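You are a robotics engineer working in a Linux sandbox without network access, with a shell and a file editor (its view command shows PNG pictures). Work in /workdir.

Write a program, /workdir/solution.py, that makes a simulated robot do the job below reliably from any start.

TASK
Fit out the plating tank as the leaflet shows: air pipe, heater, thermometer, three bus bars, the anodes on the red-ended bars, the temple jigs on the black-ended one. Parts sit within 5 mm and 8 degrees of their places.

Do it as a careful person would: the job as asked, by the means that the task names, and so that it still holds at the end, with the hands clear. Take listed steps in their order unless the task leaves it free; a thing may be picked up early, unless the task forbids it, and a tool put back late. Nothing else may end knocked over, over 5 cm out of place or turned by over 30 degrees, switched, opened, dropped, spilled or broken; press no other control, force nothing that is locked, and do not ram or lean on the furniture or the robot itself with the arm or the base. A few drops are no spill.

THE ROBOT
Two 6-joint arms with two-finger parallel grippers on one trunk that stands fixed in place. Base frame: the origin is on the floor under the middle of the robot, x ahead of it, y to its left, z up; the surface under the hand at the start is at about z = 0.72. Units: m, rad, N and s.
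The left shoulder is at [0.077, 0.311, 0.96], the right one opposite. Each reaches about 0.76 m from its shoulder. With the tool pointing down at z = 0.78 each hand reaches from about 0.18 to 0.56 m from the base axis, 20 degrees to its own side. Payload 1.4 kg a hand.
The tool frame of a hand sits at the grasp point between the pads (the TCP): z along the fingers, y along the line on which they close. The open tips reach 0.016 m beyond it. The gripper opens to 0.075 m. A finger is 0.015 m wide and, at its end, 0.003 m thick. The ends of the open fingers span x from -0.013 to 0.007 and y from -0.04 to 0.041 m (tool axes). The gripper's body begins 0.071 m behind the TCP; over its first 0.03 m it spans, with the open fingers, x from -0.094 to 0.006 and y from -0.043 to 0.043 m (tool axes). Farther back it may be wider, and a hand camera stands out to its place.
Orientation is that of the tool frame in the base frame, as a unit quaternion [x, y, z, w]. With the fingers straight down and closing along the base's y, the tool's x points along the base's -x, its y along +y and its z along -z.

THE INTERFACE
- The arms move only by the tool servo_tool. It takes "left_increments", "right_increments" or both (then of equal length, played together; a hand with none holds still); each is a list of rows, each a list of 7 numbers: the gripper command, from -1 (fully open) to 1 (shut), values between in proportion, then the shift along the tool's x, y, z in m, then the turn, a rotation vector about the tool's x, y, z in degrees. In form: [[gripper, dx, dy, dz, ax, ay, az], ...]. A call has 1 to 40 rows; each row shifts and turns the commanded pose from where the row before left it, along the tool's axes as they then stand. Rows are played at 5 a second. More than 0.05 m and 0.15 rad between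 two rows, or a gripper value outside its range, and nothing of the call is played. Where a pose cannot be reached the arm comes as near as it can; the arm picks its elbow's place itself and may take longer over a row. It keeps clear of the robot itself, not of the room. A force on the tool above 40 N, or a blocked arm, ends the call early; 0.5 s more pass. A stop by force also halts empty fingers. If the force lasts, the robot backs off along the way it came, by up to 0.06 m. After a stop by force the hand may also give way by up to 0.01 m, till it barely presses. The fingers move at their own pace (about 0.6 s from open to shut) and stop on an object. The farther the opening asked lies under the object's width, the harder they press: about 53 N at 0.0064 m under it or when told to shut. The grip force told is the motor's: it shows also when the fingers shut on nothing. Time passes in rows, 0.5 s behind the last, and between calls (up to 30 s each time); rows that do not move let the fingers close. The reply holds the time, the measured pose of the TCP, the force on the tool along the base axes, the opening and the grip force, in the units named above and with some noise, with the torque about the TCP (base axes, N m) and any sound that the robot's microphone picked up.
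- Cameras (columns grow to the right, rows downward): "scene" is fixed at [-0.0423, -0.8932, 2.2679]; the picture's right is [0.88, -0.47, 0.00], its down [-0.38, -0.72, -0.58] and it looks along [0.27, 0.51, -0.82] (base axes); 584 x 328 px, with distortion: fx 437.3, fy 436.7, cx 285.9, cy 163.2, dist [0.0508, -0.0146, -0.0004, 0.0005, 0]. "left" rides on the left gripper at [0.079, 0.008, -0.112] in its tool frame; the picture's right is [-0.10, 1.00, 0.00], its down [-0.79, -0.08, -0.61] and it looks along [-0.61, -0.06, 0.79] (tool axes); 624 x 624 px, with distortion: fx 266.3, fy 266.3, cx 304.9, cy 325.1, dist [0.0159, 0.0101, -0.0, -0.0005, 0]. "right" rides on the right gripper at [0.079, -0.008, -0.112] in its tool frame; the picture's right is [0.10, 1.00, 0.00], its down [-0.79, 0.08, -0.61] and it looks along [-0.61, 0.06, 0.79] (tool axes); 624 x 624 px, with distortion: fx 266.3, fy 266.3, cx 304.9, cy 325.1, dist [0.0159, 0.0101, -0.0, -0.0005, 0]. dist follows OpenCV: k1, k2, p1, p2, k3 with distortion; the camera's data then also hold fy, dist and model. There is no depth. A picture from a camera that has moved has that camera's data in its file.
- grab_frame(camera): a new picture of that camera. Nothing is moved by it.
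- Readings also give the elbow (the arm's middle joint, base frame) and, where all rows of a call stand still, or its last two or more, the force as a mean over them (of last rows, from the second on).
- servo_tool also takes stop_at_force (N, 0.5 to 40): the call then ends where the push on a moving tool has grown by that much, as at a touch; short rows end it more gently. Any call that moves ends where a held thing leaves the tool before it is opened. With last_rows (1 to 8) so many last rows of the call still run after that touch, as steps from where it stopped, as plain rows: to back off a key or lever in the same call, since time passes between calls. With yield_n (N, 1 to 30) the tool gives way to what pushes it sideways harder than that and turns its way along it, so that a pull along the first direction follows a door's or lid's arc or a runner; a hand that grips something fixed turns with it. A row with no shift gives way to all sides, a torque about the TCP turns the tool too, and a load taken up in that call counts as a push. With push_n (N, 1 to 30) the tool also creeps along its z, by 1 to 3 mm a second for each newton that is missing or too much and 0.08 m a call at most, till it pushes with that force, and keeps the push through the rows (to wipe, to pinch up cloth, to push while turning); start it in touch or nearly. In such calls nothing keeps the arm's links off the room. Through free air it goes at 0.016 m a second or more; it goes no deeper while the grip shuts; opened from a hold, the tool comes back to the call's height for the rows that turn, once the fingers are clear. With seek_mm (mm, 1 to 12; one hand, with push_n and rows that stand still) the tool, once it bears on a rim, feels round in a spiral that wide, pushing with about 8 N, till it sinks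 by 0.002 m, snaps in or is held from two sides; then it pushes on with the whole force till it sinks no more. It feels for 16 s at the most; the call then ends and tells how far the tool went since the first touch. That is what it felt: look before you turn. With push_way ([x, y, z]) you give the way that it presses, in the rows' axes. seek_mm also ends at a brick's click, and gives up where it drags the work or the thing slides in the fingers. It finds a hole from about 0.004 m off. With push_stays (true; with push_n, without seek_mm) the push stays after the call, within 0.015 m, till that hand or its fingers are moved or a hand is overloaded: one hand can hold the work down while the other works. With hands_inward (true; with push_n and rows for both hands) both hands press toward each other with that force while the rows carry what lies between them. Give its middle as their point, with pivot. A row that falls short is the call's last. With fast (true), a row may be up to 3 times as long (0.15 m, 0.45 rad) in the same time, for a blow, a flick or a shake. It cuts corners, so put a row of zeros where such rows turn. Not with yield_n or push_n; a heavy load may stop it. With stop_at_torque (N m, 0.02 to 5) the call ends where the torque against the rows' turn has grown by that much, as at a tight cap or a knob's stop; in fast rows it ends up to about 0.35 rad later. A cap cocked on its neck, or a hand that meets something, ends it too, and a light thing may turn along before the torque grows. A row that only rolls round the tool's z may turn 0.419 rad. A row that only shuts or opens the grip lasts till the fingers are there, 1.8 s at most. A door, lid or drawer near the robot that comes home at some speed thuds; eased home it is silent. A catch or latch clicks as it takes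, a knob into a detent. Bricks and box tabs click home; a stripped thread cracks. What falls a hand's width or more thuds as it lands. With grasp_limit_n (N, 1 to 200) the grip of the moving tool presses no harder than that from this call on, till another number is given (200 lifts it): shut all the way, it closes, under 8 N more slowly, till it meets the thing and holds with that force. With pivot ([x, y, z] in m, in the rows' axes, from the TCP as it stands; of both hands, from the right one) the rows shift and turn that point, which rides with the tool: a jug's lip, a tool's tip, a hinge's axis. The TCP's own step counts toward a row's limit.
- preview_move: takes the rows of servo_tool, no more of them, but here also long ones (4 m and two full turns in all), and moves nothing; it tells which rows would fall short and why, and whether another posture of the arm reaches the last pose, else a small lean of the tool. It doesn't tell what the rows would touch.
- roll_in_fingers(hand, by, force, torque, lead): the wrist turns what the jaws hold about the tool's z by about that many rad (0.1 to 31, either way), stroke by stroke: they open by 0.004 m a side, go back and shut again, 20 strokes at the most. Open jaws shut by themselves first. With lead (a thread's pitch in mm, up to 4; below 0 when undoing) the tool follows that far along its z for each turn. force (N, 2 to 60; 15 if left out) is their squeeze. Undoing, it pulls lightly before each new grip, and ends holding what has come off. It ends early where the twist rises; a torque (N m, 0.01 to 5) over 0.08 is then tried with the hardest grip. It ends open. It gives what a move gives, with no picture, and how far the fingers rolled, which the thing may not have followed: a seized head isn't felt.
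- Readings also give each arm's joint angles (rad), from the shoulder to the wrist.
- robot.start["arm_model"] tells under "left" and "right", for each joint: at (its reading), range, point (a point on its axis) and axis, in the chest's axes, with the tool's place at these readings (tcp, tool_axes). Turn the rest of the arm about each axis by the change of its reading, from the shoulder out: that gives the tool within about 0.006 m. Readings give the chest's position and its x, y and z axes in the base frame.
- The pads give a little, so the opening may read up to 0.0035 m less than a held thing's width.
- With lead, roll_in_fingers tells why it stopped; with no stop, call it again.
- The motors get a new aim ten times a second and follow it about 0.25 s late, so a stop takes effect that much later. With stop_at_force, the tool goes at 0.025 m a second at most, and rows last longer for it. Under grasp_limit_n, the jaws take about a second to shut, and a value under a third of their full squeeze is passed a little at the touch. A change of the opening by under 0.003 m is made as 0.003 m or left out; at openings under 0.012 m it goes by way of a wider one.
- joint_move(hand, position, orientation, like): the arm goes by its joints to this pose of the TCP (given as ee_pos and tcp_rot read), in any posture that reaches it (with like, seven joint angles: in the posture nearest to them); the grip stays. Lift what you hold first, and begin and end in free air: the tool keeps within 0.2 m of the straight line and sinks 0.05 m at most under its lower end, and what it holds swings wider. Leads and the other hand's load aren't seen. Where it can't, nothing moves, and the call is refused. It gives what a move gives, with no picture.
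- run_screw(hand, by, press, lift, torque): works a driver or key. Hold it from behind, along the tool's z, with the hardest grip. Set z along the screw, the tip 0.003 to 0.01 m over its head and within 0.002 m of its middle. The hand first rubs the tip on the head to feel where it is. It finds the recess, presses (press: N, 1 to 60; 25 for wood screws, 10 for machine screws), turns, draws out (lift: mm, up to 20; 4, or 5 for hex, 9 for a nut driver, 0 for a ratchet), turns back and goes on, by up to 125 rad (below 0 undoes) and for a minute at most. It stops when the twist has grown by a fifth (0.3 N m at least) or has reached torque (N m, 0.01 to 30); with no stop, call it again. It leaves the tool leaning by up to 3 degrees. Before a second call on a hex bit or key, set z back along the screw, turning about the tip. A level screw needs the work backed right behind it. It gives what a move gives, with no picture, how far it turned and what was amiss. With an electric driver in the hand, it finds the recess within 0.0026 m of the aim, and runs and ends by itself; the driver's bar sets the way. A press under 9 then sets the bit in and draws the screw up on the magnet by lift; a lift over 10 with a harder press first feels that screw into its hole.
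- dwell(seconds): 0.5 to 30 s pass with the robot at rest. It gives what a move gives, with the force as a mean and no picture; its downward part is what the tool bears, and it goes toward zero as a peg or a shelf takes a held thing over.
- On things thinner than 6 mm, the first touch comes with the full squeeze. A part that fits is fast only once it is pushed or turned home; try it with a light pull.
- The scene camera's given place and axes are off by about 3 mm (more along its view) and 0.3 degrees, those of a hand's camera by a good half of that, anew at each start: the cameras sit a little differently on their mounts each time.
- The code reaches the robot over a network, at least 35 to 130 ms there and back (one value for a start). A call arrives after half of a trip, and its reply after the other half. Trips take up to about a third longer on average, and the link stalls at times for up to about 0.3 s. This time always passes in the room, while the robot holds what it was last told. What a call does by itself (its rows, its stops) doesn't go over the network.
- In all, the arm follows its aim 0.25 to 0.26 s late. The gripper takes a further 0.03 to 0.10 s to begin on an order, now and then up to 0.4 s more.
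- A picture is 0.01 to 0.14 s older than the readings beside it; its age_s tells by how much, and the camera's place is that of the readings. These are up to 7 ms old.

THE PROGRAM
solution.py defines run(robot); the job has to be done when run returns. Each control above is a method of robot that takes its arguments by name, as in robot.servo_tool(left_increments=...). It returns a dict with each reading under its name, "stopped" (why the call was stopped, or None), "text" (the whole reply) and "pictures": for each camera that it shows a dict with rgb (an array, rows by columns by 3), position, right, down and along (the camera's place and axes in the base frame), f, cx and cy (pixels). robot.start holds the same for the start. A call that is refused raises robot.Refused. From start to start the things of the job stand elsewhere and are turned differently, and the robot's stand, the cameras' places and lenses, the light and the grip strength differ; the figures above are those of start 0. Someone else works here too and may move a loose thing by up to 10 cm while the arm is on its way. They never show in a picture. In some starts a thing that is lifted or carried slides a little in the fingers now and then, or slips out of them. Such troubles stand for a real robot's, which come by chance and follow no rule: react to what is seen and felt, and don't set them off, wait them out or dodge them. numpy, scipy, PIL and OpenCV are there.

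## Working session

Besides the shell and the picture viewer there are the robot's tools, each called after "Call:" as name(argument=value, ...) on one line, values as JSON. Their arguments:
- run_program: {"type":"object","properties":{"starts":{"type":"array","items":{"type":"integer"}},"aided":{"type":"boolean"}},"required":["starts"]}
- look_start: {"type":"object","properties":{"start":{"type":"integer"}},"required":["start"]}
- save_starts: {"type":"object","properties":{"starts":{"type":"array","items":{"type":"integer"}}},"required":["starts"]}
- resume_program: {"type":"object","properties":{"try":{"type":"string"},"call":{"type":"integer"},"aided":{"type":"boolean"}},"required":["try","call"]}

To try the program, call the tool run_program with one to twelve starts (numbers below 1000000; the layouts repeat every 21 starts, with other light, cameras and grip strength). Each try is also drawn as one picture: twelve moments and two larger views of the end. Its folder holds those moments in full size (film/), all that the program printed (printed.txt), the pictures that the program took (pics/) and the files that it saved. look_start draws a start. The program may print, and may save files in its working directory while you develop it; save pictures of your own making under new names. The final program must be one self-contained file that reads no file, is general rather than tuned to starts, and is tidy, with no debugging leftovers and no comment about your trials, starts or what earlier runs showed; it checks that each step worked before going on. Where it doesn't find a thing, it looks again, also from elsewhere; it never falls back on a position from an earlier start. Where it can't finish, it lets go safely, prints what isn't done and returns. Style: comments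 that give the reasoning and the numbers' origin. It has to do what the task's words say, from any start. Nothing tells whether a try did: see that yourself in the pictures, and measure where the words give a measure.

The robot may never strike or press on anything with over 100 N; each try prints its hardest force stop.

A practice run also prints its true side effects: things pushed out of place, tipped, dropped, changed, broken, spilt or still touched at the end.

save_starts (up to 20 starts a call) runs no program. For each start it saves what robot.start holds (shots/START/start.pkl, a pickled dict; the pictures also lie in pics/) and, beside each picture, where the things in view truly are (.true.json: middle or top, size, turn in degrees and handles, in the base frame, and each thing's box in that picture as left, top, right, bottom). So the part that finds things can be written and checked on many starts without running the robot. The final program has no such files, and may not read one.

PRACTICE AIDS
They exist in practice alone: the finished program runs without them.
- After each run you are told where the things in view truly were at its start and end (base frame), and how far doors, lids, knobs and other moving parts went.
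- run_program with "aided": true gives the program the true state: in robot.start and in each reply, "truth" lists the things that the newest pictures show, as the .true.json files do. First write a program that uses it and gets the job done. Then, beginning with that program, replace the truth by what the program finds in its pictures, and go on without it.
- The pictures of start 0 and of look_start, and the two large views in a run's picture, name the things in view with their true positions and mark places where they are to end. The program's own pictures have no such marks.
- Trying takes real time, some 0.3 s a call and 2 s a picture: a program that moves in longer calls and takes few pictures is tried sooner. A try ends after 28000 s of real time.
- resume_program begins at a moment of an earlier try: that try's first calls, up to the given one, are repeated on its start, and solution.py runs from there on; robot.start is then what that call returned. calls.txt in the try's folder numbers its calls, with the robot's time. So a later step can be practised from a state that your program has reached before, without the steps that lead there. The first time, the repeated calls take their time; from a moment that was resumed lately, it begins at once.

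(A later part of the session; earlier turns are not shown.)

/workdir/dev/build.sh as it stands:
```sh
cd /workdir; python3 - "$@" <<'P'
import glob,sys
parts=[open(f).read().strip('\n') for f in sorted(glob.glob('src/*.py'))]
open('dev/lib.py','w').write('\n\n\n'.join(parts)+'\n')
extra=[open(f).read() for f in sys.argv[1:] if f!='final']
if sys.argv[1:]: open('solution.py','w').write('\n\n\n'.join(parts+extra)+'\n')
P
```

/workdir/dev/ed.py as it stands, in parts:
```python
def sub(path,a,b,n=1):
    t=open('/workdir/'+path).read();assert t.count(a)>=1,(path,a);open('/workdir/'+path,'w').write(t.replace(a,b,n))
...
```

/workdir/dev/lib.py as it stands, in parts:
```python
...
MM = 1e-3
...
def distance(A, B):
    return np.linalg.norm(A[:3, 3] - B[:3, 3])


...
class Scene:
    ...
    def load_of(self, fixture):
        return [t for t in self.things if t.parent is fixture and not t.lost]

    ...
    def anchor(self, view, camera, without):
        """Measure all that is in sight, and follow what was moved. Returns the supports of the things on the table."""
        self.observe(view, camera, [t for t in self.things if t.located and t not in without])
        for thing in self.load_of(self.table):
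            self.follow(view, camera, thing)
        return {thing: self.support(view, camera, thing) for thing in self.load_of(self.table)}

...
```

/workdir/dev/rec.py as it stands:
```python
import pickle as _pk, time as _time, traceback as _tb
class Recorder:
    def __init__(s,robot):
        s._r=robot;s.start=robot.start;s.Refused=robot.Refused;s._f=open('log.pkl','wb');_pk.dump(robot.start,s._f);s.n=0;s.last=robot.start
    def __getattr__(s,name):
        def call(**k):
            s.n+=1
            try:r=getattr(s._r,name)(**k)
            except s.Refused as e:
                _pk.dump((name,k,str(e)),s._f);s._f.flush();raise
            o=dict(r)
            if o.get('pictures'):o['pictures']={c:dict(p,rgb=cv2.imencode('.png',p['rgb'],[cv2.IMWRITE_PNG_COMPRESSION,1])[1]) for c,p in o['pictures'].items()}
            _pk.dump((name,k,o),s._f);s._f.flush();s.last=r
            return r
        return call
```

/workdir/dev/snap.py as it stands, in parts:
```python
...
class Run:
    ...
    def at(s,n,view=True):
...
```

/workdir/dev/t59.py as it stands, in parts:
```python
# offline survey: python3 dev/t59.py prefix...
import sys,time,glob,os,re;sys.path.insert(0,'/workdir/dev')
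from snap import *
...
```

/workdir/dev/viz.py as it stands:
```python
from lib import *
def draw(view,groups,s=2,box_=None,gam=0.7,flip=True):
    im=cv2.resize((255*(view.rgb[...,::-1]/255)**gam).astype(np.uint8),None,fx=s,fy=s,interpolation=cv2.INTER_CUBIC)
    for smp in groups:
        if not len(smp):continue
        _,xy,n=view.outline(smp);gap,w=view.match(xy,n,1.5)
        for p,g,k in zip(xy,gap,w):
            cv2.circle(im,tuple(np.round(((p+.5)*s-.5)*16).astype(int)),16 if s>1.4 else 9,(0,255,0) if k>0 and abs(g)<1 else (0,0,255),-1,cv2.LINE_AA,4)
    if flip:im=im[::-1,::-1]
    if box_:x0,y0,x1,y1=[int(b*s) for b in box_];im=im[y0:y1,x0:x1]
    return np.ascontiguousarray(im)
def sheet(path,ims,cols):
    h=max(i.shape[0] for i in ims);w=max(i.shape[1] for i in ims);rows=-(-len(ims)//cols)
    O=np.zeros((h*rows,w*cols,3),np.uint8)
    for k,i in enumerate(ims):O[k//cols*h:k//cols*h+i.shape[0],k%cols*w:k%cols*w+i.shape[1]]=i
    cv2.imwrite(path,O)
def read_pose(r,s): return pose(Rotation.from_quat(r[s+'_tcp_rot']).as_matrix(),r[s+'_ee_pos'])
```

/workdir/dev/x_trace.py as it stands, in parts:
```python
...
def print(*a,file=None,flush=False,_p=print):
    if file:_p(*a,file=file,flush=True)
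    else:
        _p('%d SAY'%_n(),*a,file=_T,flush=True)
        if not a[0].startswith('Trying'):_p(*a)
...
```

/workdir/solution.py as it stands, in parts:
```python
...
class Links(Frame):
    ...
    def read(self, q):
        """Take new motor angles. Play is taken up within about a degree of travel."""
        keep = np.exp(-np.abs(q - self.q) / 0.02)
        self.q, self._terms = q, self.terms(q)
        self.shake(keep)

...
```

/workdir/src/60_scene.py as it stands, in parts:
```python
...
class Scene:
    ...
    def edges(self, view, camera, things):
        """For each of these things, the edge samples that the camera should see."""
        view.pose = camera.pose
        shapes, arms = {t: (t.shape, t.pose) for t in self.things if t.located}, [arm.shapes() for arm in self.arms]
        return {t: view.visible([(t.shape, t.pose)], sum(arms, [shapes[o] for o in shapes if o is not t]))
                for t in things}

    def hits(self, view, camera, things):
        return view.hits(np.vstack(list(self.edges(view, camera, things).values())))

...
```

```bash
cd /workdir && python3 - <<'EOF'
import sys;sys.path.insert(0,'/workdir/dev')
from ed import *
sub('src/60_scene.py','view.hits(np.vstack(list(self.edges(view, camera, things).values())))','view.hits(np.vstack([np.zeros((0, 7)), *self.edges(view, camera, things).values()]))')
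EOF
bash dev/build.sh
(OMP_NUM_THREADS=1 python3 dev/t59.py 021 022 023 024 025 > /tmp/a1.txt 2>&1 ) & OMP_NUM_THREADS=1 python3 dev/t59.py 026 027; wait; cat /tmp/a1.txt
```

```text
026_start51 4 tank 1 anode 1 jig s 1 heate 1 bar r 1 air p 1  19s
026_start52 4 tank 2 anode 1 jig s 2 heate 1 bar r 2 air p 2  12s
026_start53 4 tank 2 anode 1 jig s 2 heate 2 bar r 2 air p 2  14s
026_start54 4 tank 2 anode 2 jig s 2 heate 2 bar r 2 air p 1  13s
026_start56 4 tank 1 anode 2 jig s 1 heate 3 bar r 2 air p 0  14s
026_start57 4 tank 3 anode 2 jig s 3 heate 2 bar r 2 air p 4  15s
026_start58 4 tank 2 anode 1 jig s 2 heate 1 bar r 1 air p 3  15s
026_start59 4 tank 2 anode 1 jig s 3 heate 1 bar r 1 air p 2  13s
026_start60 4 tank 1 anode 1 jig s 1 heate 1 bar r 0 air p 1  14s
026_start61 4 tank 1 anode 2 jig s 1 heate 1 bar r 1 air p 2  13s
026_start62 4 tank 2 anode 3 jig s 2 heate 3 bar r 2 air p 2  14s
026_start63 4 tank 2 anode 2 jig s 2 heate 3 bar r 3 air p 2  12s
027_start58 4 tank 2 anode 1 jig s 2 heate 1 bar r 1 air p 3  18s
027_start64 4 tank 2 anode 2 jig s 2 heate 2 bar r 2 air p 3  17s
027_start65 4 tank 1 anode 1 jig s 1 heate 1 bar r 1 air p 1  12s
027_start67 4 tank 2 anode 3 jig s 2 heate 2 bar r 1 air p 1  17s
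027_start68 4 tank 1 anode 1 jig s 2 heate 1 bar r 1 air p 2  14s
027_start69 4 tank 1 anode 2 jig s 0 heate 3 bar r 2 air p 1  15s
027_start71 4 tank 3 anode 3 jig s 2 heate 3 bar r 2 air p 2  16s
027_start72 4 tank 2 anode 2 jig s 2 heate 2 bar r 1 air p 1  13s
027_start73 4 tank 5 anode 3 jig s 6 heate 2 bar r 4 air p 5  12s
027_start74 4 tank 3 anode 2 jig s 4 heate 2 bar r 2 air p 3  14s
027_start75 4 tank 5 anode 3 jig s 5 heate 2 bar r 4 air p 6  20s
027_start77 4 tank 3 anode 2 jig s 2 heate 3 bar r 3 air p 2  16s
021_start24 4 tank 3 anode 2 jig s 3 heate 2 bar r 3 air p 4  12s
021_start27 4 tank 1 anode 1 jig s 1 heate 2 bar r 1 air p 1  15s
021_start32 4 tank 2 anode 2 jig s 1 heate 3 bar r 2 air p 1  13s
021_start34 4 tank 3 anode 2 jig s 2 heate 1 bar r 1 air p 3  11s
021_start35 4 tank 1 anode 1 jig s 2 heate 1 bar r 1 air p 2  17s
021_start36 4 tank 1 anode 3 jig s 0 heate 3 bar r 2 air p 1  14s
021_start37 4 tank 1 anode 1 jig s 2 heate 1 bar r 2 air p 2  14s
021_start38 4 tank 1 anode 2 jig s 1 heate 2 bar r 2 air p 1  12s
021_start39 4 tank 3 anode 2 jig s 3 heate 1 bar r 3 air p 3  14s
021_start41 4 tank 1 anode 2 jig s 1 heate 2 bar r 1 air p 2  16s
022_start17 4 tank 3 anode 2 jig s 3 heate 1 bar r 2 air p 3  13s
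022_start22 4 tank 1 anode 0 jig s 2 heate 0 bar r 1 air p 3  16s
022_start28 4 tank 2 anode 1 jig s 3 heate 0 bar r 2 air p 3  16s
022_start29 4 tank 2 anode 3 jig s 2 heate 3 bar r 1 air p 1  13s
022_start31 4 tank 0 anode 1 jig s 2 heate 0 bar r 1 air p 2  12s
022_start34 4 tank 2 anode 1 jig s 1 heate 1 bar r 1 air p 2  15s
022_start42 4 tank 2 anode 2 jig s 3 heate 3 bar r 3 air p 3  13s
022_start45 4 tank 2 anode 1 jig s 2 heate 1 bar r 1 air p 3  16s
023_start23 4 tank 1 anode 1 jig s 2 heate 1 bar r 1 air p 2  16s
023_start46 4 tank 3 anode 5 jig s 3 heate 4 bar r 4 air p 2  12s
023_start49 4 tank 1 anode 2 jig s 1 heate 1 bar r 1 air p 1  14s
023_start55 4 tank 3 anode 2 jig s 2 heate 2 bar r 2 air p 3  14s
024_start43 4 tank 2 anode 2 jig s 2 heate 1 bar r 0 air p 2  16s
024_start66 4 tank 2 anode 1 jig s 2 heate 1 bar r 2 air p 3  14s
024_start70 4 tank 2 anode 1 jig s 1 heate 1 bar r 1 air p 2  13s
024_start76 4 tank 1 anode 1 jig s 1 heate 1 bar r 0 air p 1  15s
025_start44 4 tank 2 anode 2 jig s 3 heate 3 bar r 3 air p 2  15s
025_start47 4 tank 1 anode 1 jig s 1 heate 1 bar r 1 air p 1  16s
025_start48 4 tank 2 anode 2 jig s 2 heate 2 bar r 1 air p 1  13s
025_start50 4 tank 5 anode 7 jig s 3 heate 7 bar r 4 air p 1  15s
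```

```bash
cd /workdir && cat > dev/t60.py <<'EOF'
# all looks of a run again: time, and any jump
import sys,time,glob,os,re;sys.path.insert(0,'/workdir/dev')
from snap import *
for name in sys.argv[1:]:
    R=Run(name);t0=time.time();ns=sorted(R.snaps)[4:]
    for n in ns:
        j,arm=R.at(n);P={f:f.pose for f in j.scene.load_of(j.scene.table)}
        j.scene.anchor(j.view,arm.camera,(arm.held,))
        for f,M in P.items():
            if distance(M,f.pose)>.006:print(name,n,f.name,'jump %.0f'%(distance(M,f.pose)/MM),flush=True)
    print(name,len(ns),'%.0fs'%(time.time()-t0),flush=True)
EOF
(OMP_NUM_THREADS=1 python3 dev/t60.py 027_start67 027_start58 > /tmp/a1.txt 2>&1 ) & OMP_NUM_THREADS=1 python3 dev/t60.py 027_start65 026_start51; wait; cat /tmp/a1.txt
```

```text
027_start65 429 heater holder jump 75
027_start65 165 126s
026_start51 1170 jig stand jump 68
026_start51 186 242s
027_start67 190 anode stand jump 70
027_start67 165 183s
027_start58 52 heater holder jump 9
027_start58 177 233s
```

```bash
cd /workdir && diff -r dev/src_v5 src | head -220; bash dev/build.sh dev/rec.py dev/x_trace.py dev/x_run.py && python3 -c "import ast;ast.parse(open('solution.py').read());print('ok')"; df -h /workdir | tail -1; du -sh runs
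```

```text
diff -r dev/src_v5/25_kinds.py src/25_kinds.py
36,37c36,38
<     its lip, which is 14 mm long, gets there, it is drawn in until the strap touches the bar."""
<     return Kind((0, 0, 21.5), 17.8, (90,), [(0, 0, 16, 4), (-inward, 1, 26, 5), (-inward, 1, 106, 12)],
---
>     its lip, which is 14 mm long, gets there, it is drawn in until the strap touches the bar.
>     It is set upright before it is lifted: aslant, lip and strap would lock on the bar."""
>     return Kind((0, 0, 21.5), 17.8, (90,), [(0, 0, 1, 7), (0, 0, 16, 4), (-inward, 1, 26, 5), (-inward, 1, 106, 12)],
64c65
<     "anode": hook_kind([(3.5, 110, 4), (3.5, 42, 10)], (0, 0, -10), -4, leans=(0, 4, 8, 12), pivots=(110,)),
---
>     "anode": hook_kind([(3.5, 110, 4), (3.5, 42, 10)], (0, 0, -10), -4.7, leans=(0, 4, 8, 12), pivots=(110,)),
diff -r dev/src_v5/55_arm.py src/55_arm.py
137,138c137,138
<     def is_borne(self):
<         """Whether something holds the sinking hand up.
---
>     def is_held_back(self, way):
>         """Whether something holds the rising hand down or the sinking hand up.
140,141c140,143
<         Friction alone reads as up to 4 N. A hard touch gives 9 N at 4 mm above the command;
<         one at the far end of a long part is softer, and shows only in the height."""
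---
>         Friction alone reads as up to 4 N, and the heaviest part adds as much. A hard touch gives 9 N at
>         4 mm above the command; one at the far end of a long part is softer, and shows only in the height."""
>         if way[2] > -0.5:
>             return way[2] > 0.5 and self.force[2] < -9
152c154
<                 if not moving or (way[2] < -0.5 and again and lag > 2.5 * MM and self.is_borne()):
---
>                 if not moving or (again and lag > 2.5 * MM and self.is_held_back(way)):
diff -r dev/src_v5/60_scene.py src/60_scene.py
138c138
<         return view.hits(np.vstack(list(self.edges(view, camera, things).values())))
---
>         return view.hits(np.vstack([np.zeros((0, 7)), *self.edges(view, camera, things).values()]))
140,143c140,143
<     def support(self, view, camera, things):
<         """The share of their edges that the picture shows; 0 if too few are in sight to tell."""
<         hits = self.hits(view, camera, things)
<         return hits.mean() if len(hits) >= FEWEST_SAMPLES else 0.0
---
>     def support(self, view, camera, thing):
>         """The share of its own and its load's edges that the picture shows; 1 if too few are in sight to tell."""
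>         hits = self.hits(view, camera, [thing] + self.load_of(thing))
>         return hits.mean() if len(hits) > 3 * FEWEST_SAMPLES else 1.0
240,242c240
<         """Measure all that is in sight, and follow what was moved.
< 
<         Returns, for the things on the table that show well, the share of their edges that were found."""
---
>         """Measure all that is in sight, and follow what was moved. Returns the supports of the things on the table."""
244d241
<         supports = {}
246,249c243,244
<             hits = self.hits(view, camera, [thing] + self.load_of(thing))
<             if len(hits) > 3 * FEWEST_SAMPLES:
<                 supports[thing] = self.follow(view, camera, thing, hits.mean())
<         return supports
---
>             self.follow(view, camera, thing)
>         return {thing: self.support(view, camera, thing) for thing in self.load_of(self.table)}
253,260c248,255
<     def follow(self, view, camera, thing, support):
<         """If its fit is doubtful, take a clearly better one nearby or up to 10 cm away."""
<         needed, last = max(SEEN, support) + 0.1, thing.pose
<         around = [last @ shift(x, y) for x in (-80, 0, 80) for y in (-80, 0, 80)]
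<         for seeds, cell in (([last], slack(12, 12, 0.1, 0.1, 0.1, 4)), (around, slack(24, 24, 0.1, 0.1, 0.1, 12))):
<             if support < SURE:
<                 support = self.search(view, camera, thing, seeds, cell, max(needed, support + 0.02)) or support
<         return support
---
>     def follow(self, view, camera, thing):
>         """Take a clearly better fit nearby or up to 10 cm away, if there is one.
> 
>         A thing that is far off or half hidden can win up to 50 samples by chance, so it takes more."""
>         around = [thing.pose @ shift(x, y) for x in (-80, 0, 80) for y in (-80, 0, 80)]
>         for seeds, cell in (([thing.pose], slack(12, 12, 0.1, 0.1, 0.1, 4)), (around, slack(24, 24, 0.1, 0.1, 0.1, 12))):
>             if self.support(view, camera, thing) < SURE + 0.06:
>                 self.search(view, camera, thing, seeds, cell, 60)
262c257
<     def search(self, view, camera, thing, seeds, cell, needed):
---
>     def search(self, view, camera, thing, seeds, cell, gain):
265c260
<         Returns the share of its edges that were found, or None if that is less than needed."""
---
>         A pose is taken if half of the thing's edges show there and the scene's agreement grows by gain."""
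266a262
>         best = self.agreement(view, camera) + gain, before
279c275
<         tried, best = [], (0, before)
---
>         tried = []
281,283c277
<             if len(tried) == 6 or best[0] > 0.75:
<                 break
<             if any(distance(M, other) < 8 * MM and angle_between(M, other) < 6 for other in tried):
---
>             if len(tried) == 6 or any(distance(M, other) < 8 * MM and angle_between(M, other) < 6 for other in tried):
294,295c288,289
<             support = hits.sum() / max(len(hits), 0.6 * alone, 4 * FEWEST_SAMPLES)
<             best = max(best, (support, self.belief.save()), key=lambda result: result[0])
---
>             if hits.sum() > 0.5 * max(len(hits), 0.6 * alone, 4 * FEWEST_SAMPLES):
>                 best = max(best, (self.agreement(view, camera), self.belief.save()), key=lambda result: result[0])
297,300c291,293
<         found = best[0] >= needed
<         self.belief.restore(best[1] if found else before)
<         thing.lost = was_lost and not found
<         if found and isinstance(thing, Part):
---
>         self.belief.restore(best[1])
>         thing.lost = was_lost and best[1] is before
>         if best[1] is not before and isinstance(thing, Part):
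302d294
<         return best[0] if found else None
310,312c302,304
<         support = self.search(view, camera, thing, seeds, slack(36, 36, 0.1, 0.1, 0.1, 10), 0.5)
<         if support and support < 0.75:
<             self.search(view, camera, thing, [thing.pose], slack(12, 12, 0.1, 0.1, 0.1, 4), support + 0.03)
---
>         self.search(view, camera, thing, seeds, slack(36, 36, 0.1, 0.1, 0.1, 10), 0)
>         if thing.located:
>             self.search(view, camera, thing, [thing.pose], slack(12, 12, 0.1, 0.1, 0.1, 4), 10)
diff -r dev/src_v5/80_job.py src/80_job.py
79c79
<         if not (hunt.search(0.1, SEEN) or hunt.search(0.22, SEEN - 0.06)):
---
>         if not (hunt.views and (hunt.search(0.1, SEEN) or hunt.search(0.22, SEEN - 0.06))):
87c87
<             fixture_gone = fixture in self.scene.fixtures and self.supports.get(fixture, 0) < self.needed
---
>             fixture_gone = self.supports.get(fixture, 1) < self.needed
168,170c168,172
<         for start, end, step in zip(way, way[1:], steps):
<             if not arm.creep(start, end, apply(part.value, kind.tips), step):
<                 break
---
>         tips = apply(part.value, kind.tips)
>         if not all(arm.creep(*leg, tips, step) for *leg, step in zip(way, way[1:], steps)) and arm.opening > 2:
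>             arm.creep(arm.hand.pose, way[0], tips, 3)  # pulling on would take its fixture along
>             self.release(arm, part.seat)
>             raise Trouble("the %s does not come free" % part.name)
174,175d175
<         if distance(arm.hand.pose, way[-1]) > 15 * MM:
<             raise Trouble("the %s does not come free" % part.name)
207a208,211
>         self.release(arm, seat)
> 
>     def release(self, arm, seat):
>         part = arm.held
249c253
<             part.lost = True  # it may have been measured wrongly
---
>             part.lost = part.parent.lost = True  # they may have been measured wrongly
362c366
<     except (Stuck, Trouble, robot.Refused) as reason:
---
>     except Exception as reason:  # whatever it is, the hands must let go safely
ok
/dev/vda        252G   17G   66G  20% /
15G	runs
```

Call:
run_program(starts=[78,79,80,81,82,83,84,85,86,87,88,89], aided=true)

```text
start 78: the program ran to its end; ended at 1325 s after 1155 calls; force stops 0; side effects: none; picture: runs/028_start78/film.png
truly, at the start (base frame, m): plating tank middle [0.551, -0.09, 0.779], turned -99.0 degrees; air pipe middle [0.382, -0.385, 0.797], turned -82.0 degrees; rod heater middle [0.429, 0.209, 0.799], turned -93.0 degrees; stem thermometer middle [0.426, 0.159, 0.795], turned -93.0 degrees; red-ended bus bar middle [0.378, -0.064, 0.74], turned -93.0 degrees; black-ended bus bar middle [0.348, -0.062, 0.74], turned -93.0 degrees; red-ended bus bar middle [0.408, -0.066, 0.74], turned -93.0 degrees; nickel anode middle [0.529, 0.211, 0.805], turned -69.0 degrees; nickel anode middle [0.555, 0.141, 0.805], turned -69.0 degrees; nickel anode middle [0.595, 0.235, 0.805], turned -69.0 degrees; nickel anode middle [0.621, 0.166,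 0.805], turned -69.0 degrees; temple jig middle [0.491, -0.346, 0.805], turned -82.0 degrees; temple jig middle [0.561, -0.337, 0.805], turned -82.0 degrees; bar rest middle [0.378, -0.064, 0.729], turned -93.0 degrees; heater holder middle [0.427, 0.184, 0.772], turned -93.0 degrees; jig stand middle [0.526, -0.341, 0.78], turned -82.0 degrees
truly, at the end (base frame, m): plating tank middle [0.551, -0.09, 0.779], turned -99.0 degrees; air pipe middle [0.553, -0.075, 0.805], turned -100.0 degrees; rod heater middle [0.596, 0.014, 0.813], turned -99.0 degrees; stem thermometer middle [0.559, -0.203, 0.809], turned -100.0 degrees; red-ended bus bar middle [0.504, -0.081, 0.838], turned -99.0 degrees; black-ended bus bar middle [0.551, -0.089, 0.838], turned -99.0 degrees; red-ended bus bar middle [0.599, -0.097, 0.838], turned -99.0 degrees; nickel anode middle [0.607, -0.049, 0.813], turned -99.0 degrees; nickel anode middle [0.591, -0.147, 0.813], turned -99.0 degrees; nickel anode middle [0.512, -0.033, 0.813], turned -99.0 degrees; nickel anode middle [0.496, -0.132, 0.813], turned -99.0 degrees; temple jig middle [0.541, -0.149, 0.813], turned -99.0 degrees; temple jig middle [0.561, -0.029, 0.813], turned -99.0 degrees; jig stand middle [0.526, -0.341, 0.78], turned -82.0 degrees; heater holder middle [0.427, 0.184, 0.772], turned -93.0 degrees; anode stand middle [0.575, 0.188, 0.78], turned -69.0 degrees
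The tank is fitted out.
worst 2.0 mm; moved plati 0/0, jig s 0/0, heate 0/0; calls 1155

start 79: the program ran to its end; ended at 1526 s after 1325 calls; force stops 0; side effects: none; picture: runs/028_start79/film.png
truly, at the start (base frame, m): plating tank middle [0.541, -0.099, 0.779], turned -88.0 degrees; air pipe middle [0.354, -0.392, 0.797], turned -86.0 degrees; rod heater middle [0.373, 0.219, 0.799], turned -68.0 degrees; stem thermometer middle [0.391, 0.172, 0.795], turned -68.0 degrees; red-ended bus bar middle [0.362, -0.09, 0.74], turned -88.0 degrees; black-ended bus bar middle [0.332, -0.091, 0.74], turned -88.0 degrees; red-ended bus bar middle [0.392, -0.089, 0.74], turned -88.0 degrees; nickel anode middle [0.496, 0.24, 0.805], turned -98.0 degrees; nickel anode middle [0.486, 0.167, 0.805], turned -98.0 degrees; nickel anode middle [0.566, 0.231, 0.805], turned -98.0 degrees; nickel anode middle [0.555, 0.157, 0.805], turned -98.0 degrees; temple jig middle [0.473, -0.376, 0.805], turned -92.0 degrees; temple jig middle [0.543, -0.378, 0.805], turned -92.0 degrees; bar rest middle [0.362, -0.09, 0.729], turned -88.0 degrees; heater holder middle [0.382, 0.196, 0.772], turned -68.0 degrees; jig stand middle [0.508, -0.377, 0.78], turned -92.0 degrees
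truly, at the end (base frame, m): plating tank middle [0.541, -0.099, 0.779], turned -88.0 degrees; air pipe middle [0.539, -0.084, 0.805], turned -88.0 degrees; rod heater middle [0.563, 0.013, 0.813], turned -87.0 degrees; stem thermometer middle [0.572, -0.208, 0.809], turned -89.0 degrees; red-ended bus bar middle [0.493, -0.101, 0.838], turned -88.0 degrees; black-ended bus bar middle [0.541, -0.098, 0.838], turned -88.0 degrees; red-ended bus bar middle [0.589, -0.097, 0.838], turned -88.0 degrees; nickel anode middle [0.587, -0.047, 0.813], turned -88.0 degrees; nickel anode middle [0.591, -0.147, 0.813], turned -88.0 degrees; nickel anode middle [0.49, -0.051, 0.813], turned -88.0 degrees; nickel anode middle [0.494, -0.15, 0.813], turned -88.0 degrees; temple jig middle [0.543, -0.159, 0.813], turned -88.0 degrees; temple jig middle [0.538, -0.038, 0.813], turned -88.0 degrees; jig stand middle [0.508, -0.377, 0.78], turned -92.0 degrees; heater holder middle [0.382, 0.196, 0.772], turned -68.0 degrees; anode stand middle [0.526, 0.199, 0.78], turned -98.0 degrees
The tank is fitted out.
worst 1.9 mm; moved plati 0/0, jig s 0/0, heate 0/0; calls 1325

start 80: the program ran to its end; ended at 1531 s after 1245 calls; force stops 0; side effects: none; picture: runs/028_start80/film.png
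truly, at the start (base frame, m): plating tank middle [0.559, -0.074, 0.779], turned -88.0 degrees; air pipe middle [0.405, -0.389, 0.797], turned -81.0 degrees; rod heater middle [0.383, 0.244, 0.799], turned -83.0 degrees; stem thermometer middle [0.389, 0.194, 0.795], turned -83.0 degrees; red-ended bus bar middle [0.38, -0.09, 0.74], turned -84.0 degrees; black-ended bus bar middle [0.35, -0.093, 0.74], turned -84.0 degrees; red-ended bus bar middle [0.41, -0.087, 0.74], turned -84.0 degrees; nickel anode middle [0.52, 0.232, 0.805], turned -104.0 degrees; nickel anode middle [0.502, 0.161, 0.805], turned -104.0 degrees; nickel anode middle [0.588, 0.216, 0.805], turned -104.0 degrees; nickel anode middle [0.57, 0.144, 0.805], turned -104.0 degrees; temple jig middle [0.514, -0.365, 0.805], turned -73.0 degrees; temple jig middle [0.581, -0.344, 0.805], turned -73.0 degrees; bar rest middle [0.38, -0.09, 0.729], turned -84.0 degrees; heater holder middle [0.386, 0.219, 0.772], turned -83.0 degrees; jig stand middle [0.548, -0.354, 0.78], turned -73.0 degrees
truly, at the end (base frame, m): plating tank middle [0.56, -0.074, 0.779], turned -88.0 degrees; air pipe middle [0.558, -0.06, 0.805], turned -88.0 degrees; rod heater middle [0.581, 0.038, 0.813], turned -86.0 degrees; stem thermometer middle [0.59, -0.184, 0.809], turned -90.0 degrees; red-ended bus bar middle [0.512, -0.075, 0.838], turned -88.0 degrees; black-ended bus bar middle [0.56, -0.072, 0.838], turned -88.0 degrees; red-ended bus bar middle [0.608, -0.071, 0.838], turned -88.0 degrees; nickel anode middle [0.606, -0.022, 0.813], turned -88.0 degrees; nickel anode middle [0.61, -0.122, 0.813], turned -88.0 degrees; nickel anode middle [0.509, -0.027, 0.813], turned -88.0 degrees; nickel anode middle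 [0.514, -0.126, 0.813], turned -88.0 degrees; temple jig middle [0.562, -0.134, 0.813], turned -88.0 degrees; temple jig middle [0.557, -0.012, 0.813], turned -88.0 degrees; heater holder middle [0.386, 0.219, 0.772], turned -83.0 degrees; jig stand middle [0.548, -0.354, 0.78], turned -73.0 degrees; anode stand middle [0.544, 0.188, 0.78], turned -104.0 degrees
The tank is fitted out.
worst 2.1 mm; moved plati 1/0, heate 0/0, jig s 0/0; calls 1245

start 81: the program ran to its end; ended at 1687 s after 1313 calls; force stops 0; side effects: none; picture: runs/028_start81/film.png
truly, at the start (base frame, m): plating tank middle [0.572, -0.093, 0.779], turned -88.0 degrees; air pipe middle [0.397, -0.337, 0.797], turned -82.0 degrees; rod heater middle [0.37, 0.254, 0.799], turned -59.0 degrees; stem thermometer middle [0.395, 0.211, 0.795], turned -59.0 degrees; red-ended bus bar middle [0.4, -0.044, 0.74], turned -94.0 degrees; black-ended bus bar middle [0.37, -0.042, 0.74], turned -94.0 degrees; red-ended bus bar middle [0.43, -0.046, 0.74], turned -94.0 degrees; nickel anode middle [0.553, 0.274, 0.805], turned -115.0 degrees; nickel anode middle [0.521, 0.207, 0.805], turned -115.0 degrees; nickel anode middle [0.616, 0.245, 0.805], turned -115.0 degrees; nickel anode middle [0.585, 0.178, 0.805], turned -115.0 degrees; temple jig middle [0.498, -0.366, 0.805], turned -101.0 degrees; temple jig middle [0.566, -0.379, 0.805], turned -101.0 degrees; heater holder middle [0.383, 0.233, 0.772], turned -59.0 degrees; bar rest middle [0.4, -0.044, 0.729], turned -94.0 degrees; anode stand middle [0.569, 0.226, 0.78], turned -115.0 degrees
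truly, at the end (base frame, m): plating tank middle [0.572, -0.093, 0.779], turned -88.0 degrees; air pipe middle [0.571, -0.079, 0.805], turned -88.0 degrees; rod heater middle [0.595, 0.018, 0.813], turned -88.0 degrees; stem thermometer middle [0.602, -0.204, 0.809], turned -89.0 degrees; red-ended bus bar middle [0.524, -0.093, 0.838], turned -88.0 degrees; black-ended bus bar middle [0.572, -0.093, 0.838], turned -88.0 degrees; red-ended bus bar middle [0.62, -0.091, 0.838], turned -88.0 degrees; nickel anode middle [0.619, -0.041, 0.813], turned -88.0 degrees; nickel anode middle [0.622, -0.142, 0.813], turned -88.0 degrees; nickel anode middle [0.522, -0.045, 0.813], turned -88.0 degrees; nickel anode middle [0.526, -0.144, 0.813], turned -88.0 degrees; temple jig middle [0.574, -0.153, 0.813], turned -88.0 degrees; temple jig middle [0.57, -0.033, 0.813], turned -88.0 degrees; heater holder middle [0.383, 0.233, 0.772], turned -59.0 degrees; jig stand middle [0.532, -0.373, 0.78], turned -101.0 degrees; anode stand middle [0.569, 0.226, 0.78], turned -115.0 degrees
The tank is fitted out.
worst 2.0 mm; moved plati 0/0, heate 0/0, anode 0/0; calls 1313

start 82: the program ran to its end; ended at 1569 s after 1322 calls; force stops 0; side effects: none; picture: runs/028_start82/film.png
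truly, at the start (base frame, m): plating tank middle [0.59, -0.093, 0.779], turned -92.0 degrees; air pipe middle [0.396, -0.305, 0.797], turned -93.0 degrees; rod heater middle [0.377, 0.252, 0.799], turned -109.0 degrees; stem thermometer middle [0.361, 0.205, 0.795], turned -109.0 degrees; red-ended bus bar middle [0.364, -0.027, 0.74], turned -91.0 degrees; black-ended bus bar middle [0.334, -0.026, 0.74], turned -91.0 degrees; red-ended bus bar middle [0.394, -0.027, 0.74], turned -91.0 degrees; nickel anode middle [0.502, 0.211, 0.805], turned -83.0 degrees; nickel anode middle [0.511, 0.138, 0.805], turned -83.0 degrees; nickel anode middle [0.572, 0.22, 0.805], turned -83.0 degrees; nickel anode middle [0.581, 0.147, 0.805], turned -83.0 degrees; temple jig middle [0.53, -0.359, 0.805], turned -66.0 degrees; temple jig middle [0.594, -0.33, 0.805], turned -66.0 degrees; heater holder middle [0.369, 0.229, 0.772], turned -109.0 degrees; bar rest middle [0.364, -0.027, 0.729], turned -91.0 degrees; anode stand middle [0.541, 0.179, 0.78], turned -83.0 degrees
truly, at the end (base frame, m): plating tank middle [0.59, -0.093, 0.779], turned -92.0 degrees; air pipe middle [0.589, -0.078, 0.805], turned -93.0 degrees; rod heater middle [0.621, 0.017, 0.813], turned -92.0 degrees; stem thermometer middle [0.611, -0.204, 0.809], turned -92.0 degrees; red-ended bus bar middle [0.542, -0.09, 0.838], turned -92.0 degrees; black-ended bus bar middle [0.59, -0.092, 0.838], turned -92.0 degrees; red-ended bus bar middle [0.638, -0.093, 0.838], turned -92.0 degrees; nickel anode middle [0.64, -0.043, 0.813], turned -92.0 degrees; nickel anode middle [0.636, -0.144, 0.813], turned -92.0 degrees; nickel anode middle [0.543, -0.041, 0.813], turned -92.0 degrees; nickel anode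 middle [0.54, -0.139, 0.813], turned -92.0 degrees; temple jig middle [0.588, -0.151, 0.813], turned -92.0 degrees; temple jig middle [0.592, -0.031, 0.813], turned -92.0 degrees; heater holder middle [0.369, 0.229, 0.772], turned -109.0 degrees; jig stand middle [0.563, -0.344, 0.78], turned -66.0 degrees; anode stand middle [0.541, 0.179, 0.78], turned -83.0 degrees
The tank is fitted out.
worst 2.1 mm; moved plati 0/0, heate 0/0, anode 0/0; calls 1322

start 83: the program ran to its end; ended at 1690 s after 1414 calls; force stops 0; side effects: none; picture: runs/028_start83/film.png
truly, at the start (base frame, m): plating tank middle [0.58, -0.07, 0.779], turned -83.0 degrees; air pipe middle [0.386, -0.354, 0.797], turned -86.0 degrees; rod heater middle [0.364, 0.23, 0.799], turned -81.0 degrees; stem thermometer middle [0.372, 0.181, 0.795], turned -81.0 degrees; red-ended bus bar middle [0.398, -0.048, 0.74], turned -95.0 degrees; black-ended bus bar middle [0.369, -0.045, 0.74], turned -95.0 degrees; red-ended bus bar middle [0.428, -0.05, 0.74], turned -95.0 degrees; nickel anode middle [0.522, 0.216, 0.805], turned -74.0 degrees; nickel anode middle [0.543, 0.145, 0.805], turned -74.0 degrees; nickel anode middle [0.589, 0.236, 0.805], turned -74.0 degrees; nickel anode middle [0.61, 0.165, 0.805], turned -74.0 degrees; temple jig middle [0.501, -0.362, 0.805], turned -83.0 degrees; temple jig middle [0.57, -0.353, 0.805], turned -83.0 degrees; bar rest middle [0.398, -0.048, 0.729], turned -95.0 degrees; heater holder middle [0.368, 0.205, 0.772], turned -81.0 degrees; jig stand middle [0.536, -0.358, 0.78], turned -83.0 degrees
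truly, at the end (base frame, m): plating tank middle [0.58, -0.07, 0.779], turned -83.0 degrees; air pipe middle [0.577, -0.053, 0.805], turned -83.0 degrees; rod heater middle [0.592, 0.043, 0.813], turned -82.0 degrees; stem thermometer middle [0.618, -0.177, 0.809], turned -82.0 degrees; red-ended bus bar middle [0.532, -0.074, 0.838], turned -83.0 degrees; black-ended bus bar middle [0.58, -0.068, 0.838], turned -83.0 degrees; red-ended bus bar middle [0.627, -0.062, 0.838], turned -83.0 degrees; nickel anode middle [0.621, -0.013, 0.813], turned -83.0 degrees; nickel anode middle [0.633, -0.112, 0.813], turned -83.0 degrees; nickel anode middle [0.525, -0.027, 0.813], turned -83.0 degrees; nickel anode middle [0.538, -0.124, 0.813], turned -83.0 degrees; temple jig middle [0.587, -0.128, 0.813], turned -82.0 degrees; temple jig middle [0.572, -0.009, 0.813], turned -83.0 degrees; heater holder middle [0.368, 0.205, 0.772], turned -81.0 degrees; jig stand middle [0.536, -0.358, 0.78], turned -83.0 degrees; anode stand middle [0.566, 0.191, 0.78], turned -74.0 degrees
The tank is fitted out.
worst 2.5 mm; moved plati 0/0, heate 0/0, jig s 0/0; calls 1414

start 84: the program ran to its end; ended at 1624 s after 1379 calls; force stops 0; side effects: none; picture: runs/028_start84/film.png
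truly, at the start (base frame, m): plating tank middle [0.54, -0.045, 0.779], turned -92.0 degrees; air pipe middle [0.418, -0.337, 0.797], turned -85.0 degrees; rod heater middle [0.391, 0.276, 0.799], turned -73.0 degrees; stem thermometer middle [0.406, 0.228, 0.795], turned -73.0 degrees; red-ended bus bar middle [0.362, -0.046, 0.74], turned -88.0 degrees; black-ended bus bar middle [0.332, -0.047, 0.74], turned -88.0 degrees; red-ended bus bar middle [0.392, -0.045, 0.74], turned -88.0 degrees; nickel anode middle [0.501, 0.244, 0.805], turned -89.0 degrees; nickel anode middle [0.502, 0.17, 0.805], turned -89.0 degrees; nickel anode middle [0.571, 0.245, 0.805], turned -89.0 degrees; nickel anode middle [0.572, 0.171, 0.805], turned -89.0 degrees; temple jig middle [0.54, -0.376, 0.805], turned -62.0 degrees; temple jig middle [0.602, -0.343, 0.805], turned -62.0 degrees; bar rest middle [0.362, -0.046, 0.729], turned -88.0 degrees; heater holder middle [0.399, 0.252, 0.772], turned -73.0 degrees; jig stand middle [0.571, -0.359, 0.78], turned -62.0 degrees
truly, at the end (base frame, m): plating tank middle [0.54, -0.045, 0.779], turned -92.0 degrees; air pipe middle [0.54, -0.029, 0.805], turned -92.0 degrees; rod heater middle [0.571, 0.064, 0.813], turned -92.0 degrees; stem thermometer middle [0.563, -0.158, 0.809], turned -92.0 degrees; red-ended bus bar middle [0.492, -0.043, 0.838], turned -92.0 degrees; black-ended bus bar middle [0.54, -0.046, 0.838], turned -92.0 degrees; red-ended bus bar middle [0.589, -0.047, 0.838], turned -92.0 degrees; nickel anode middle [0.591, 0.003, 0.813], turned -92.0 degrees; nickel anode middle [0.587, -0.098, 0.813], turned -92.0 degrees; nickel anode middle [0.494, 0.006, 0.813], turned -92.0 degrees; nickel anode middle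 [0.49, -0.092, 0.813], turned -92.0 degrees; temple jig middle [0.537, -0.105, 0.813], turned -93.0 degrees; temple jig middle [0.542, 0.016, 0.813], turned -93.0 degrees; heater holder middle [0.399, 0.252, 0.772], turned -73.0 degrees; jig stand middle [0.571, -0.359, 0.78], turned -62.0 degrees; anode stand middle [0.536, 0.208, 0.78], turned -89.0 degrees
The tank is fitted out.
worst 2.4 mm; moved plati 0/0, heate 0/0, jig s 0/0; calls 1379

start 85: the program ran to its end; ended at 1637 s after 1333 calls; force stops 0; side effects: none; picture: runs/028_start85/film.png
truly, at the start (base frame, m): plating tank middle [0.555, -0.078, 0.779], turned -79.0 degrees; air pipe middle [0.423, -0.434, 0.797], turned -98.0 degrees; rod heater middle [0.373, 0.205, 0.799], turned -67.0 degrees; stem thermometer middle [0.392, 0.159, 0.795], turned -67.0 degrees; red-ended bus bar middle [0.372, -0.085, 0.74], turned -94.0 degrees; black-ended bus bar middle [0.342, -0.083, 0.74], turned -94.0 degrees; red-ended bus bar middle [0.402, -0.088, 0.74], turned -94.0 degrees; nickel anode middle [0.499, 0.218, 0.805], turned -98.0 degrees; nickel anode middle [0.489, 0.145, 0.805], turned -98.0 degrees; nickel anode middle [0.569, 0.209, 0.805], turned -98.0 degrees; nickel anode middle [0.559, 0.136, 0.805], turned -98.0 degrees; temple jig middle [0.547, -0.343, 0.805], turned -96.0 degrees; temple jig middle [0.617, -0.35, 0.805], turned -96.0 degrees; bar rest middle [0.372, -0.085, 0.729], turned -94.0 degrees; jig stand middle [0.582, -0.347, 0.78], turned -96.0 degrees; heater holder middle [0.383, 0.182, 0.772], turned -67.0 degrees
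truly, at the end (base frame, m): plating tank middle [0.555, -0.078, 0.779], turned -79.0 degrees; air pipe middle [0.55, -0.062, 0.805], turned -79.0 degrees; rod heater middle [0.559, 0.036, 0.813], turned -78.0 degrees; stem thermometer middle [0.601, -0.181, 0.809], turned -79.0 degrees; red-ended bus bar middle [0.507, -0.086, 0.838], turned -79.0 degrees; black-ended bus bar middle [0.554, -0.078, 0.838], turned -79.0 degrees; red-ended bus bar middle [0.602, -0.067, 0.838], turned -79.0 degrees; nickel anode middle [0.592, -0.018, 0.813], turned -79.0 degrees; nickel anode middle [0.612, -0.117, 0.813], turned -79.0 degrees; nickel anode middle [0.497, -0.038, 0.813], turned -79.0 degrees; nickel anode middle [0.517, -0.136, 0.813], turned -79.0 degrees; temple jig middle [0.565, -0.137, 0.813], turned -78.0 degrees; temple jig middle [0.542, -0.019, 0.813], turned -79.0 degrees; heater holder middle [0.383, 0.182, 0.772], turned -67.0 degrees; jig stand middle [0.582, -0.347, 0.78], turned -96.0 degrees; anode stand middle [0.529, 0.177, 0.78], turned -98.0 degrees
The tank is fitted out.
worst 2.4 mm; moved plati 0/0, heate 0/0, jig s 0/0; calls 1333

start 86: the program ran to its end; ended at 1403 s after 1237 calls; force stops 0; side effects: none; picture: runs/028_start86/film.png
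truly, at the start (base frame, m): plating tank middle [0.568, -0.096, 0.779], turned -85.0 degrees; air pipe middle [0.369, -0.376, 0.797], turned -85.0 degrees; rod heater middle [0.378, 0.228, 0.799], turned -61.0 degrees; stem thermometer middle [0.402, 0.184, 0.795], turned -61.0 degrees; red-ended bus bar middle [0.38, -0.095, 0.74], turned -95.0 degrees; black-ended bus bar middle [0.35, -0.092, 0.74], turned -95.0 degrees; red-ended bus bar middle [0.41, -0.098, 0.74], turned -95.0 degrees; nickel anode middle [0.494, 0.211, 0.805], turned -80.0 degrees; nickel anode middle [0.506, 0.138, 0.805], turned -80.0 degrees; nickel anode middle [0.563, 0.223, 0.805], turned -80.0 degrees; nickel anode middle [0.575, 0.15, 0.805], turned -80.0 degrees; temple jig middle [0.495, -0.331, 0.805], turned -99.0 degrees; temple jig middle [0.564, -0.342, 0.805], turned -99.0 degrees; bar rest middle [0.38, -0.095, 0.729], turned -95.0 degrees; jig stand middle [0.53, -0.337, 0.78], turned -99.0 degrees; heater holder middle [0.39, 0.206, 0.772], turned -61.0 degrees
truly, at the end (base frame, m): plating tank middle [0.568, -0.096, 0.779], turned -85.0 degrees; air pipe middle [0.566, -0.08, 0.805], turned -85.0 degrees; rod heater middle [0.583, 0.016, 0.813], turned -85.0 degrees; stem thermometer middle [0.605, -0.205, 0.809], turned -86.0 degrees; red-ended bus bar middle [0.52, -0.1, 0.838], turned -85.0 degrees; black-ended bus bar middle [0.568, -0.095, 0.838], turned -85.0 degrees; red-ended bus bar middle [0.617, -0.091, 0.838], turned -85.0 degrees; nickel anode middle [0.612, -0.041, 0.813], turned -85.0 degrees; nickel anode middle [0.621, -0.141, 0.813], turned -85.0 degrees; nickel anode middle [0.515, -0.051, 0.813], turned -85.0 degrees; nickel anode middle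 [0.524, -0.15, 0.813], turned -85.0 degrees; temple jig middle [0.573, -0.155, 0.813], turned -85.0 degrees; temple jig middle [0.562, -0.035, 0.813], turned -85.0 degrees; heater holder middle [0.39, 0.206, 0.772], turned -61.0 degrees; jig stand middle [0.53, -0.337, 0.78], turned -99.0 degrees; anode stand middle [0.534, 0.181, 0.78], turned -80.0 degrees
The tank is fitted out.
worst 2.1 mm; moved plati 0/0, heate 0/0, jig s 0/0; calls 1237

start 87: the program ran to its end; ended at 697 s after 636 calls; force stops 0; side effects: none; picture: runs/028_start87/film.png
truly, at the start (base frame, m): plating tank middle [0.543, -0.065, 0.779], turned -96.0 degrees; air pipe middle [0.363, -0.406, 0.797], turned -94.0 degrees; rod heater middle [0.397, 0.26, 0.799], turned -78.0 degrees; stem thermometer middle [0.408, 0.211, 0.795], turned -78.0 degrees; red-ended bus bar middle [0.383, -0.074, 0.74], turned -90.0 degrees; black-ended bus bar middle [0.353, -0.074, 0.74], turned -90.0 degrees; red-ended bus bar middle [0.413, -0.074, 0.74], turned -90.0 degrees; nickel anode middle [0.553, 0.256, 0.805], turned -126.0 degrees; nickel anode middle [0.509, 0.196, 0.805], turned -126.0 degrees; nickel anode middle [0.61, 0.215, 0.805], turned -126.0 degrees; nickel anode middle [0.566, 0.155, 0.805], turned -126.0 degrees; temple jig middle [0.485, -0.297, 0.805], turned -94.0 degrees; temple jig middle [0.555, -0.302, 0.805], turned -94.0 degrees; bar rest middle [0.383, -0.074, 0.729], turned -90.0 degrees; heater holder middle [0.402, 0.235, 0.772], turned -78.0 degrees; jig stand middle [0.521, -0.3, 0.78], turned -94.0 degrees
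truly, at the end (base frame, m): plating tank middle [0.543, -0.065, 0.779], turned -96.0 degrees; air pipe middle [0.544, -0.049, 0.805], turned -96.0 degrees; rod heater middle [0.581, 0.042, 0.813], turned -95.0 degrees; stem thermometer middle [0.558, -0.177, 0.809], turned -96.0 degrees; red-ended bus bar middle [0.383, -0.074, 0.74], turned -90.0 degrees; black-ended bus bar middle [0.353, -0.074, 0.74], turned -90.0 degrees; red-ended bus bar middle [0.413, -0.074, 0.74], turned -90.0 degrees; nickel anode middle [0.553, 0.256, 0.805], turned -126.0 degrees; nickel anode middle [0.509, 0.196, 0.805], turned -126.0 degrees; nickel anode middle [0.61, 0.215, 0.805], turned -126.0 degrees; nickel anode middle [0.566, 0.155, 0.805], turned -126.0 degrees; temple jig middle [0.483, -0.297, 0.805], turned -96.0 degrees; temple jig middle [0.553, -0.304, 0.805], turned -96.0 degrees; heater holder middle [0.402, 0.235, 0.772], turned -78.0 degrees; jig stand middle [0.518, -0.301, 0.78], turned -96.0 degrees; anode stand middle [0.559, 0.206, 0.78], turned -126.0 degrees
Giving up: the bus bar would not go into its place.
Not done: far red bar, black bar, near red bar, far right anode, far left anode, near right anode, near left anode, right jig, left jig.
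worst 297.2 mm; moved plati 0/0, heate 0/0, jig s 3/-2; calls 636

start 88: the program ran to its end; ended at 1593 s after 1243 calls; force stops 0; side effects: none; picture: runs/028_start88/film.png
truly, at the start (base frame, m): plating tank middle [0.566, -0.066, 0.779], turned -97.0 degrees; air pipe middle [0.395, -0.367, 0.797], turned -91.0 degrees; rod heater middle [0.373, 0.26, 0.799], turned -75.0 degrees; stem thermometer middle [0.386, 0.211, 0.795], turned -75.0 degrees; red-ended bus bar middle [0.367, -0.078, 0.74], turned -94.0 degrees; black-ended bus bar middle [0.337, -0.075, 0.74], turned -94.0 degrees; red-ended bus bar middle [0.396, -0.08, 0.74], turned -94.0 degrees; nickel anode middle [0.528, 0.234, 0.805], turned -77.0 degrees; nickel anode middle [0.544, 0.162, 0.805], turned -77.0 degrees; nickel anode middle [0.596, 0.249, 0.805], turned -77.0 degrees; nickel anode middle [0.612, 0.177, 0.805], turned -77.0 degrees; temple jig middle [0.473, -0.366, 0.805], turned -94.0 degrees; temple jig middle [0.543, -0.371, 0.805], turned -94.0 degrees; bar rest middle [0.367, -0.078, 0.729], turned -94.0 degrees; jig stand middle [0.508, -0.369, 0.78], turned -94.0 degrees; heater holder middle [0.379, 0.235, 0.772], turned -75.0 degrees
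truly, at the end (base frame, m): plating tank middle [0.566, -0.066, 0.779], turned -97.0 degrees; air pipe middle [0.566, -0.051, 0.805], turned -97.0 degrees; rod heater middle [0.606, 0.041, 0.813], turned -96.0 degrees; stem thermometer middle [0.58, -0.179, 0.809], turned -98.0 degrees; red-ended bus bar middle [0.519, -0.06, 0.838], turned -96.0 degrees; black-ended bus bar middle [0.566, -0.066, 0.838], turned -97.0 degrees; red-ended bus bar middle [0.614, -0.07, 0.838], turned -96.0 degrees; nickel anode middle [0.62, -0.021, 0.813], turned -96.0 degrees; nickel anode middle [0.609, -0.119, 0.813], turned -96.0 degrees; nickel anode middle [0.524, -0.011, 0.813], turned -96.0 degrees; nickel anode middle [0.513, -0.109, 0.813], turned -96.0 degrees; temple jig middle [0.559, -0.126, 0.813], turned -96.0 degrees; temple jig middle [0.572, -0.005, 0.813], turned -97.0 degrees; heater holder middle [0.38, 0.235, 0.772], turned -75.0 degrees; jig stand middle [0.508, -0.369, 0.78], turned -94.0 degrees; anode stand middle [0.57, 0.205, 0.78], turned -77.0 degrees
The tank is fitted out.
worst 2.4 mm; moved plati 0/0, heate 1/0, jig s 0/0; calls 1243

start 89: the program ran to its end; ended at 1563 s after 1322 calls; force stops 0; side effects: none; picture: runs/028_start89/film.png
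truly, at the start (base frame, m): plating tank middle [0.551, -0.099, 0.779], turned -95.0 degrees; air pipe middle [0.375, -0.407, 0.797], turned -93.0 degrees; rod heater middle [0.406, 0.205, 0.799], turned -120.0 degrees; stem thermometer middle [0.381, 0.161, 0.795], turned -120.0 degrees; red-ended bus bar middle [0.36, -0.088, 0.74], turned -91.0 degrees; black-ended bus bar middle [0.33, -0.088, 0.74], turned -91.0 degrees; red-ended bus bar middle [0.39, -0.088, 0.74], turned -91.0 degrees; nickel anode middle [0.55, 0.236, 0.805], turned -118.0 degrees; nickel anode middle [0.516, 0.171, 0.805], turned -118.0 degrees; nickel anode middle [0.613, 0.204, 0.805], turned -118.0 degrees; nickel anode middle [0.578, 0.138, 0.805], turned -118.0 degrees; temple jig middle [0.504, -0.365, 0.805], turned -86.0 degrees; temple jig middle [0.574, -0.36, 0.805], turned -86.0 degrees; bar rest middle [0.36, -0.088, 0.729], turned -91.0 degrees; heater holder middle [0.393, 0.183, 0.772], turned -120.0 degrees; jig stand middle [0.539, -0.363, 0.78], turned -86.0 degrees
truly, at the end (base frame, m): plating tank middle [0.551, -0.099, 0.779], turned -95.0 degrees; air pipe middle [0.552, -0.083, 0.805], turned -96.0 degrees; rod heater middle [0.587, 0.009, 0.813], turned -95.0 degrees; stem thermometer middle [0.567, -0.211, 0.809], turned -95.0 degrees; red-ended bus bar middle [0.503, -0.094, 0.838], turned -95.0 degrees; black-ended bus bar middle [0.551, -0.099, 0.838], turned -96.0 degrees; red-ended bus bar middle [0.599, -0.102, 0.838], turned -95.0 degrees; nickel anode middle [0.604, -0.053, 0.813], turned -95.0 degrees; nickel anode middle [0.594, -0.152, 0.813], turned -95.0 degrees; nickel anode middle [0.507, -0.045, 0.813], turned -95.0 degrees; nickel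 anode middle [0.498, -0.143, 0.813], turned -95.0 degrees; temple jig middle [0.545, -0.158, 0.813], turned -95.0 degrees; temple jig middle [0.556, -0.037, 0.813], turned -95.0 degrees; heater holder middle [0.392, 0.183, 0.772], turned -119.0 degrees; jig stand middle [0.539, -0.363, 0.78], turned -86.0 degrees; anode stand middle [0.564, 0.187, 0.78], turned -118.0 degrees
The tank is fitted out.
worst 2.3 mm; moved plati 0/0, heate 1/1, jig s 0/0; calls 1322
```

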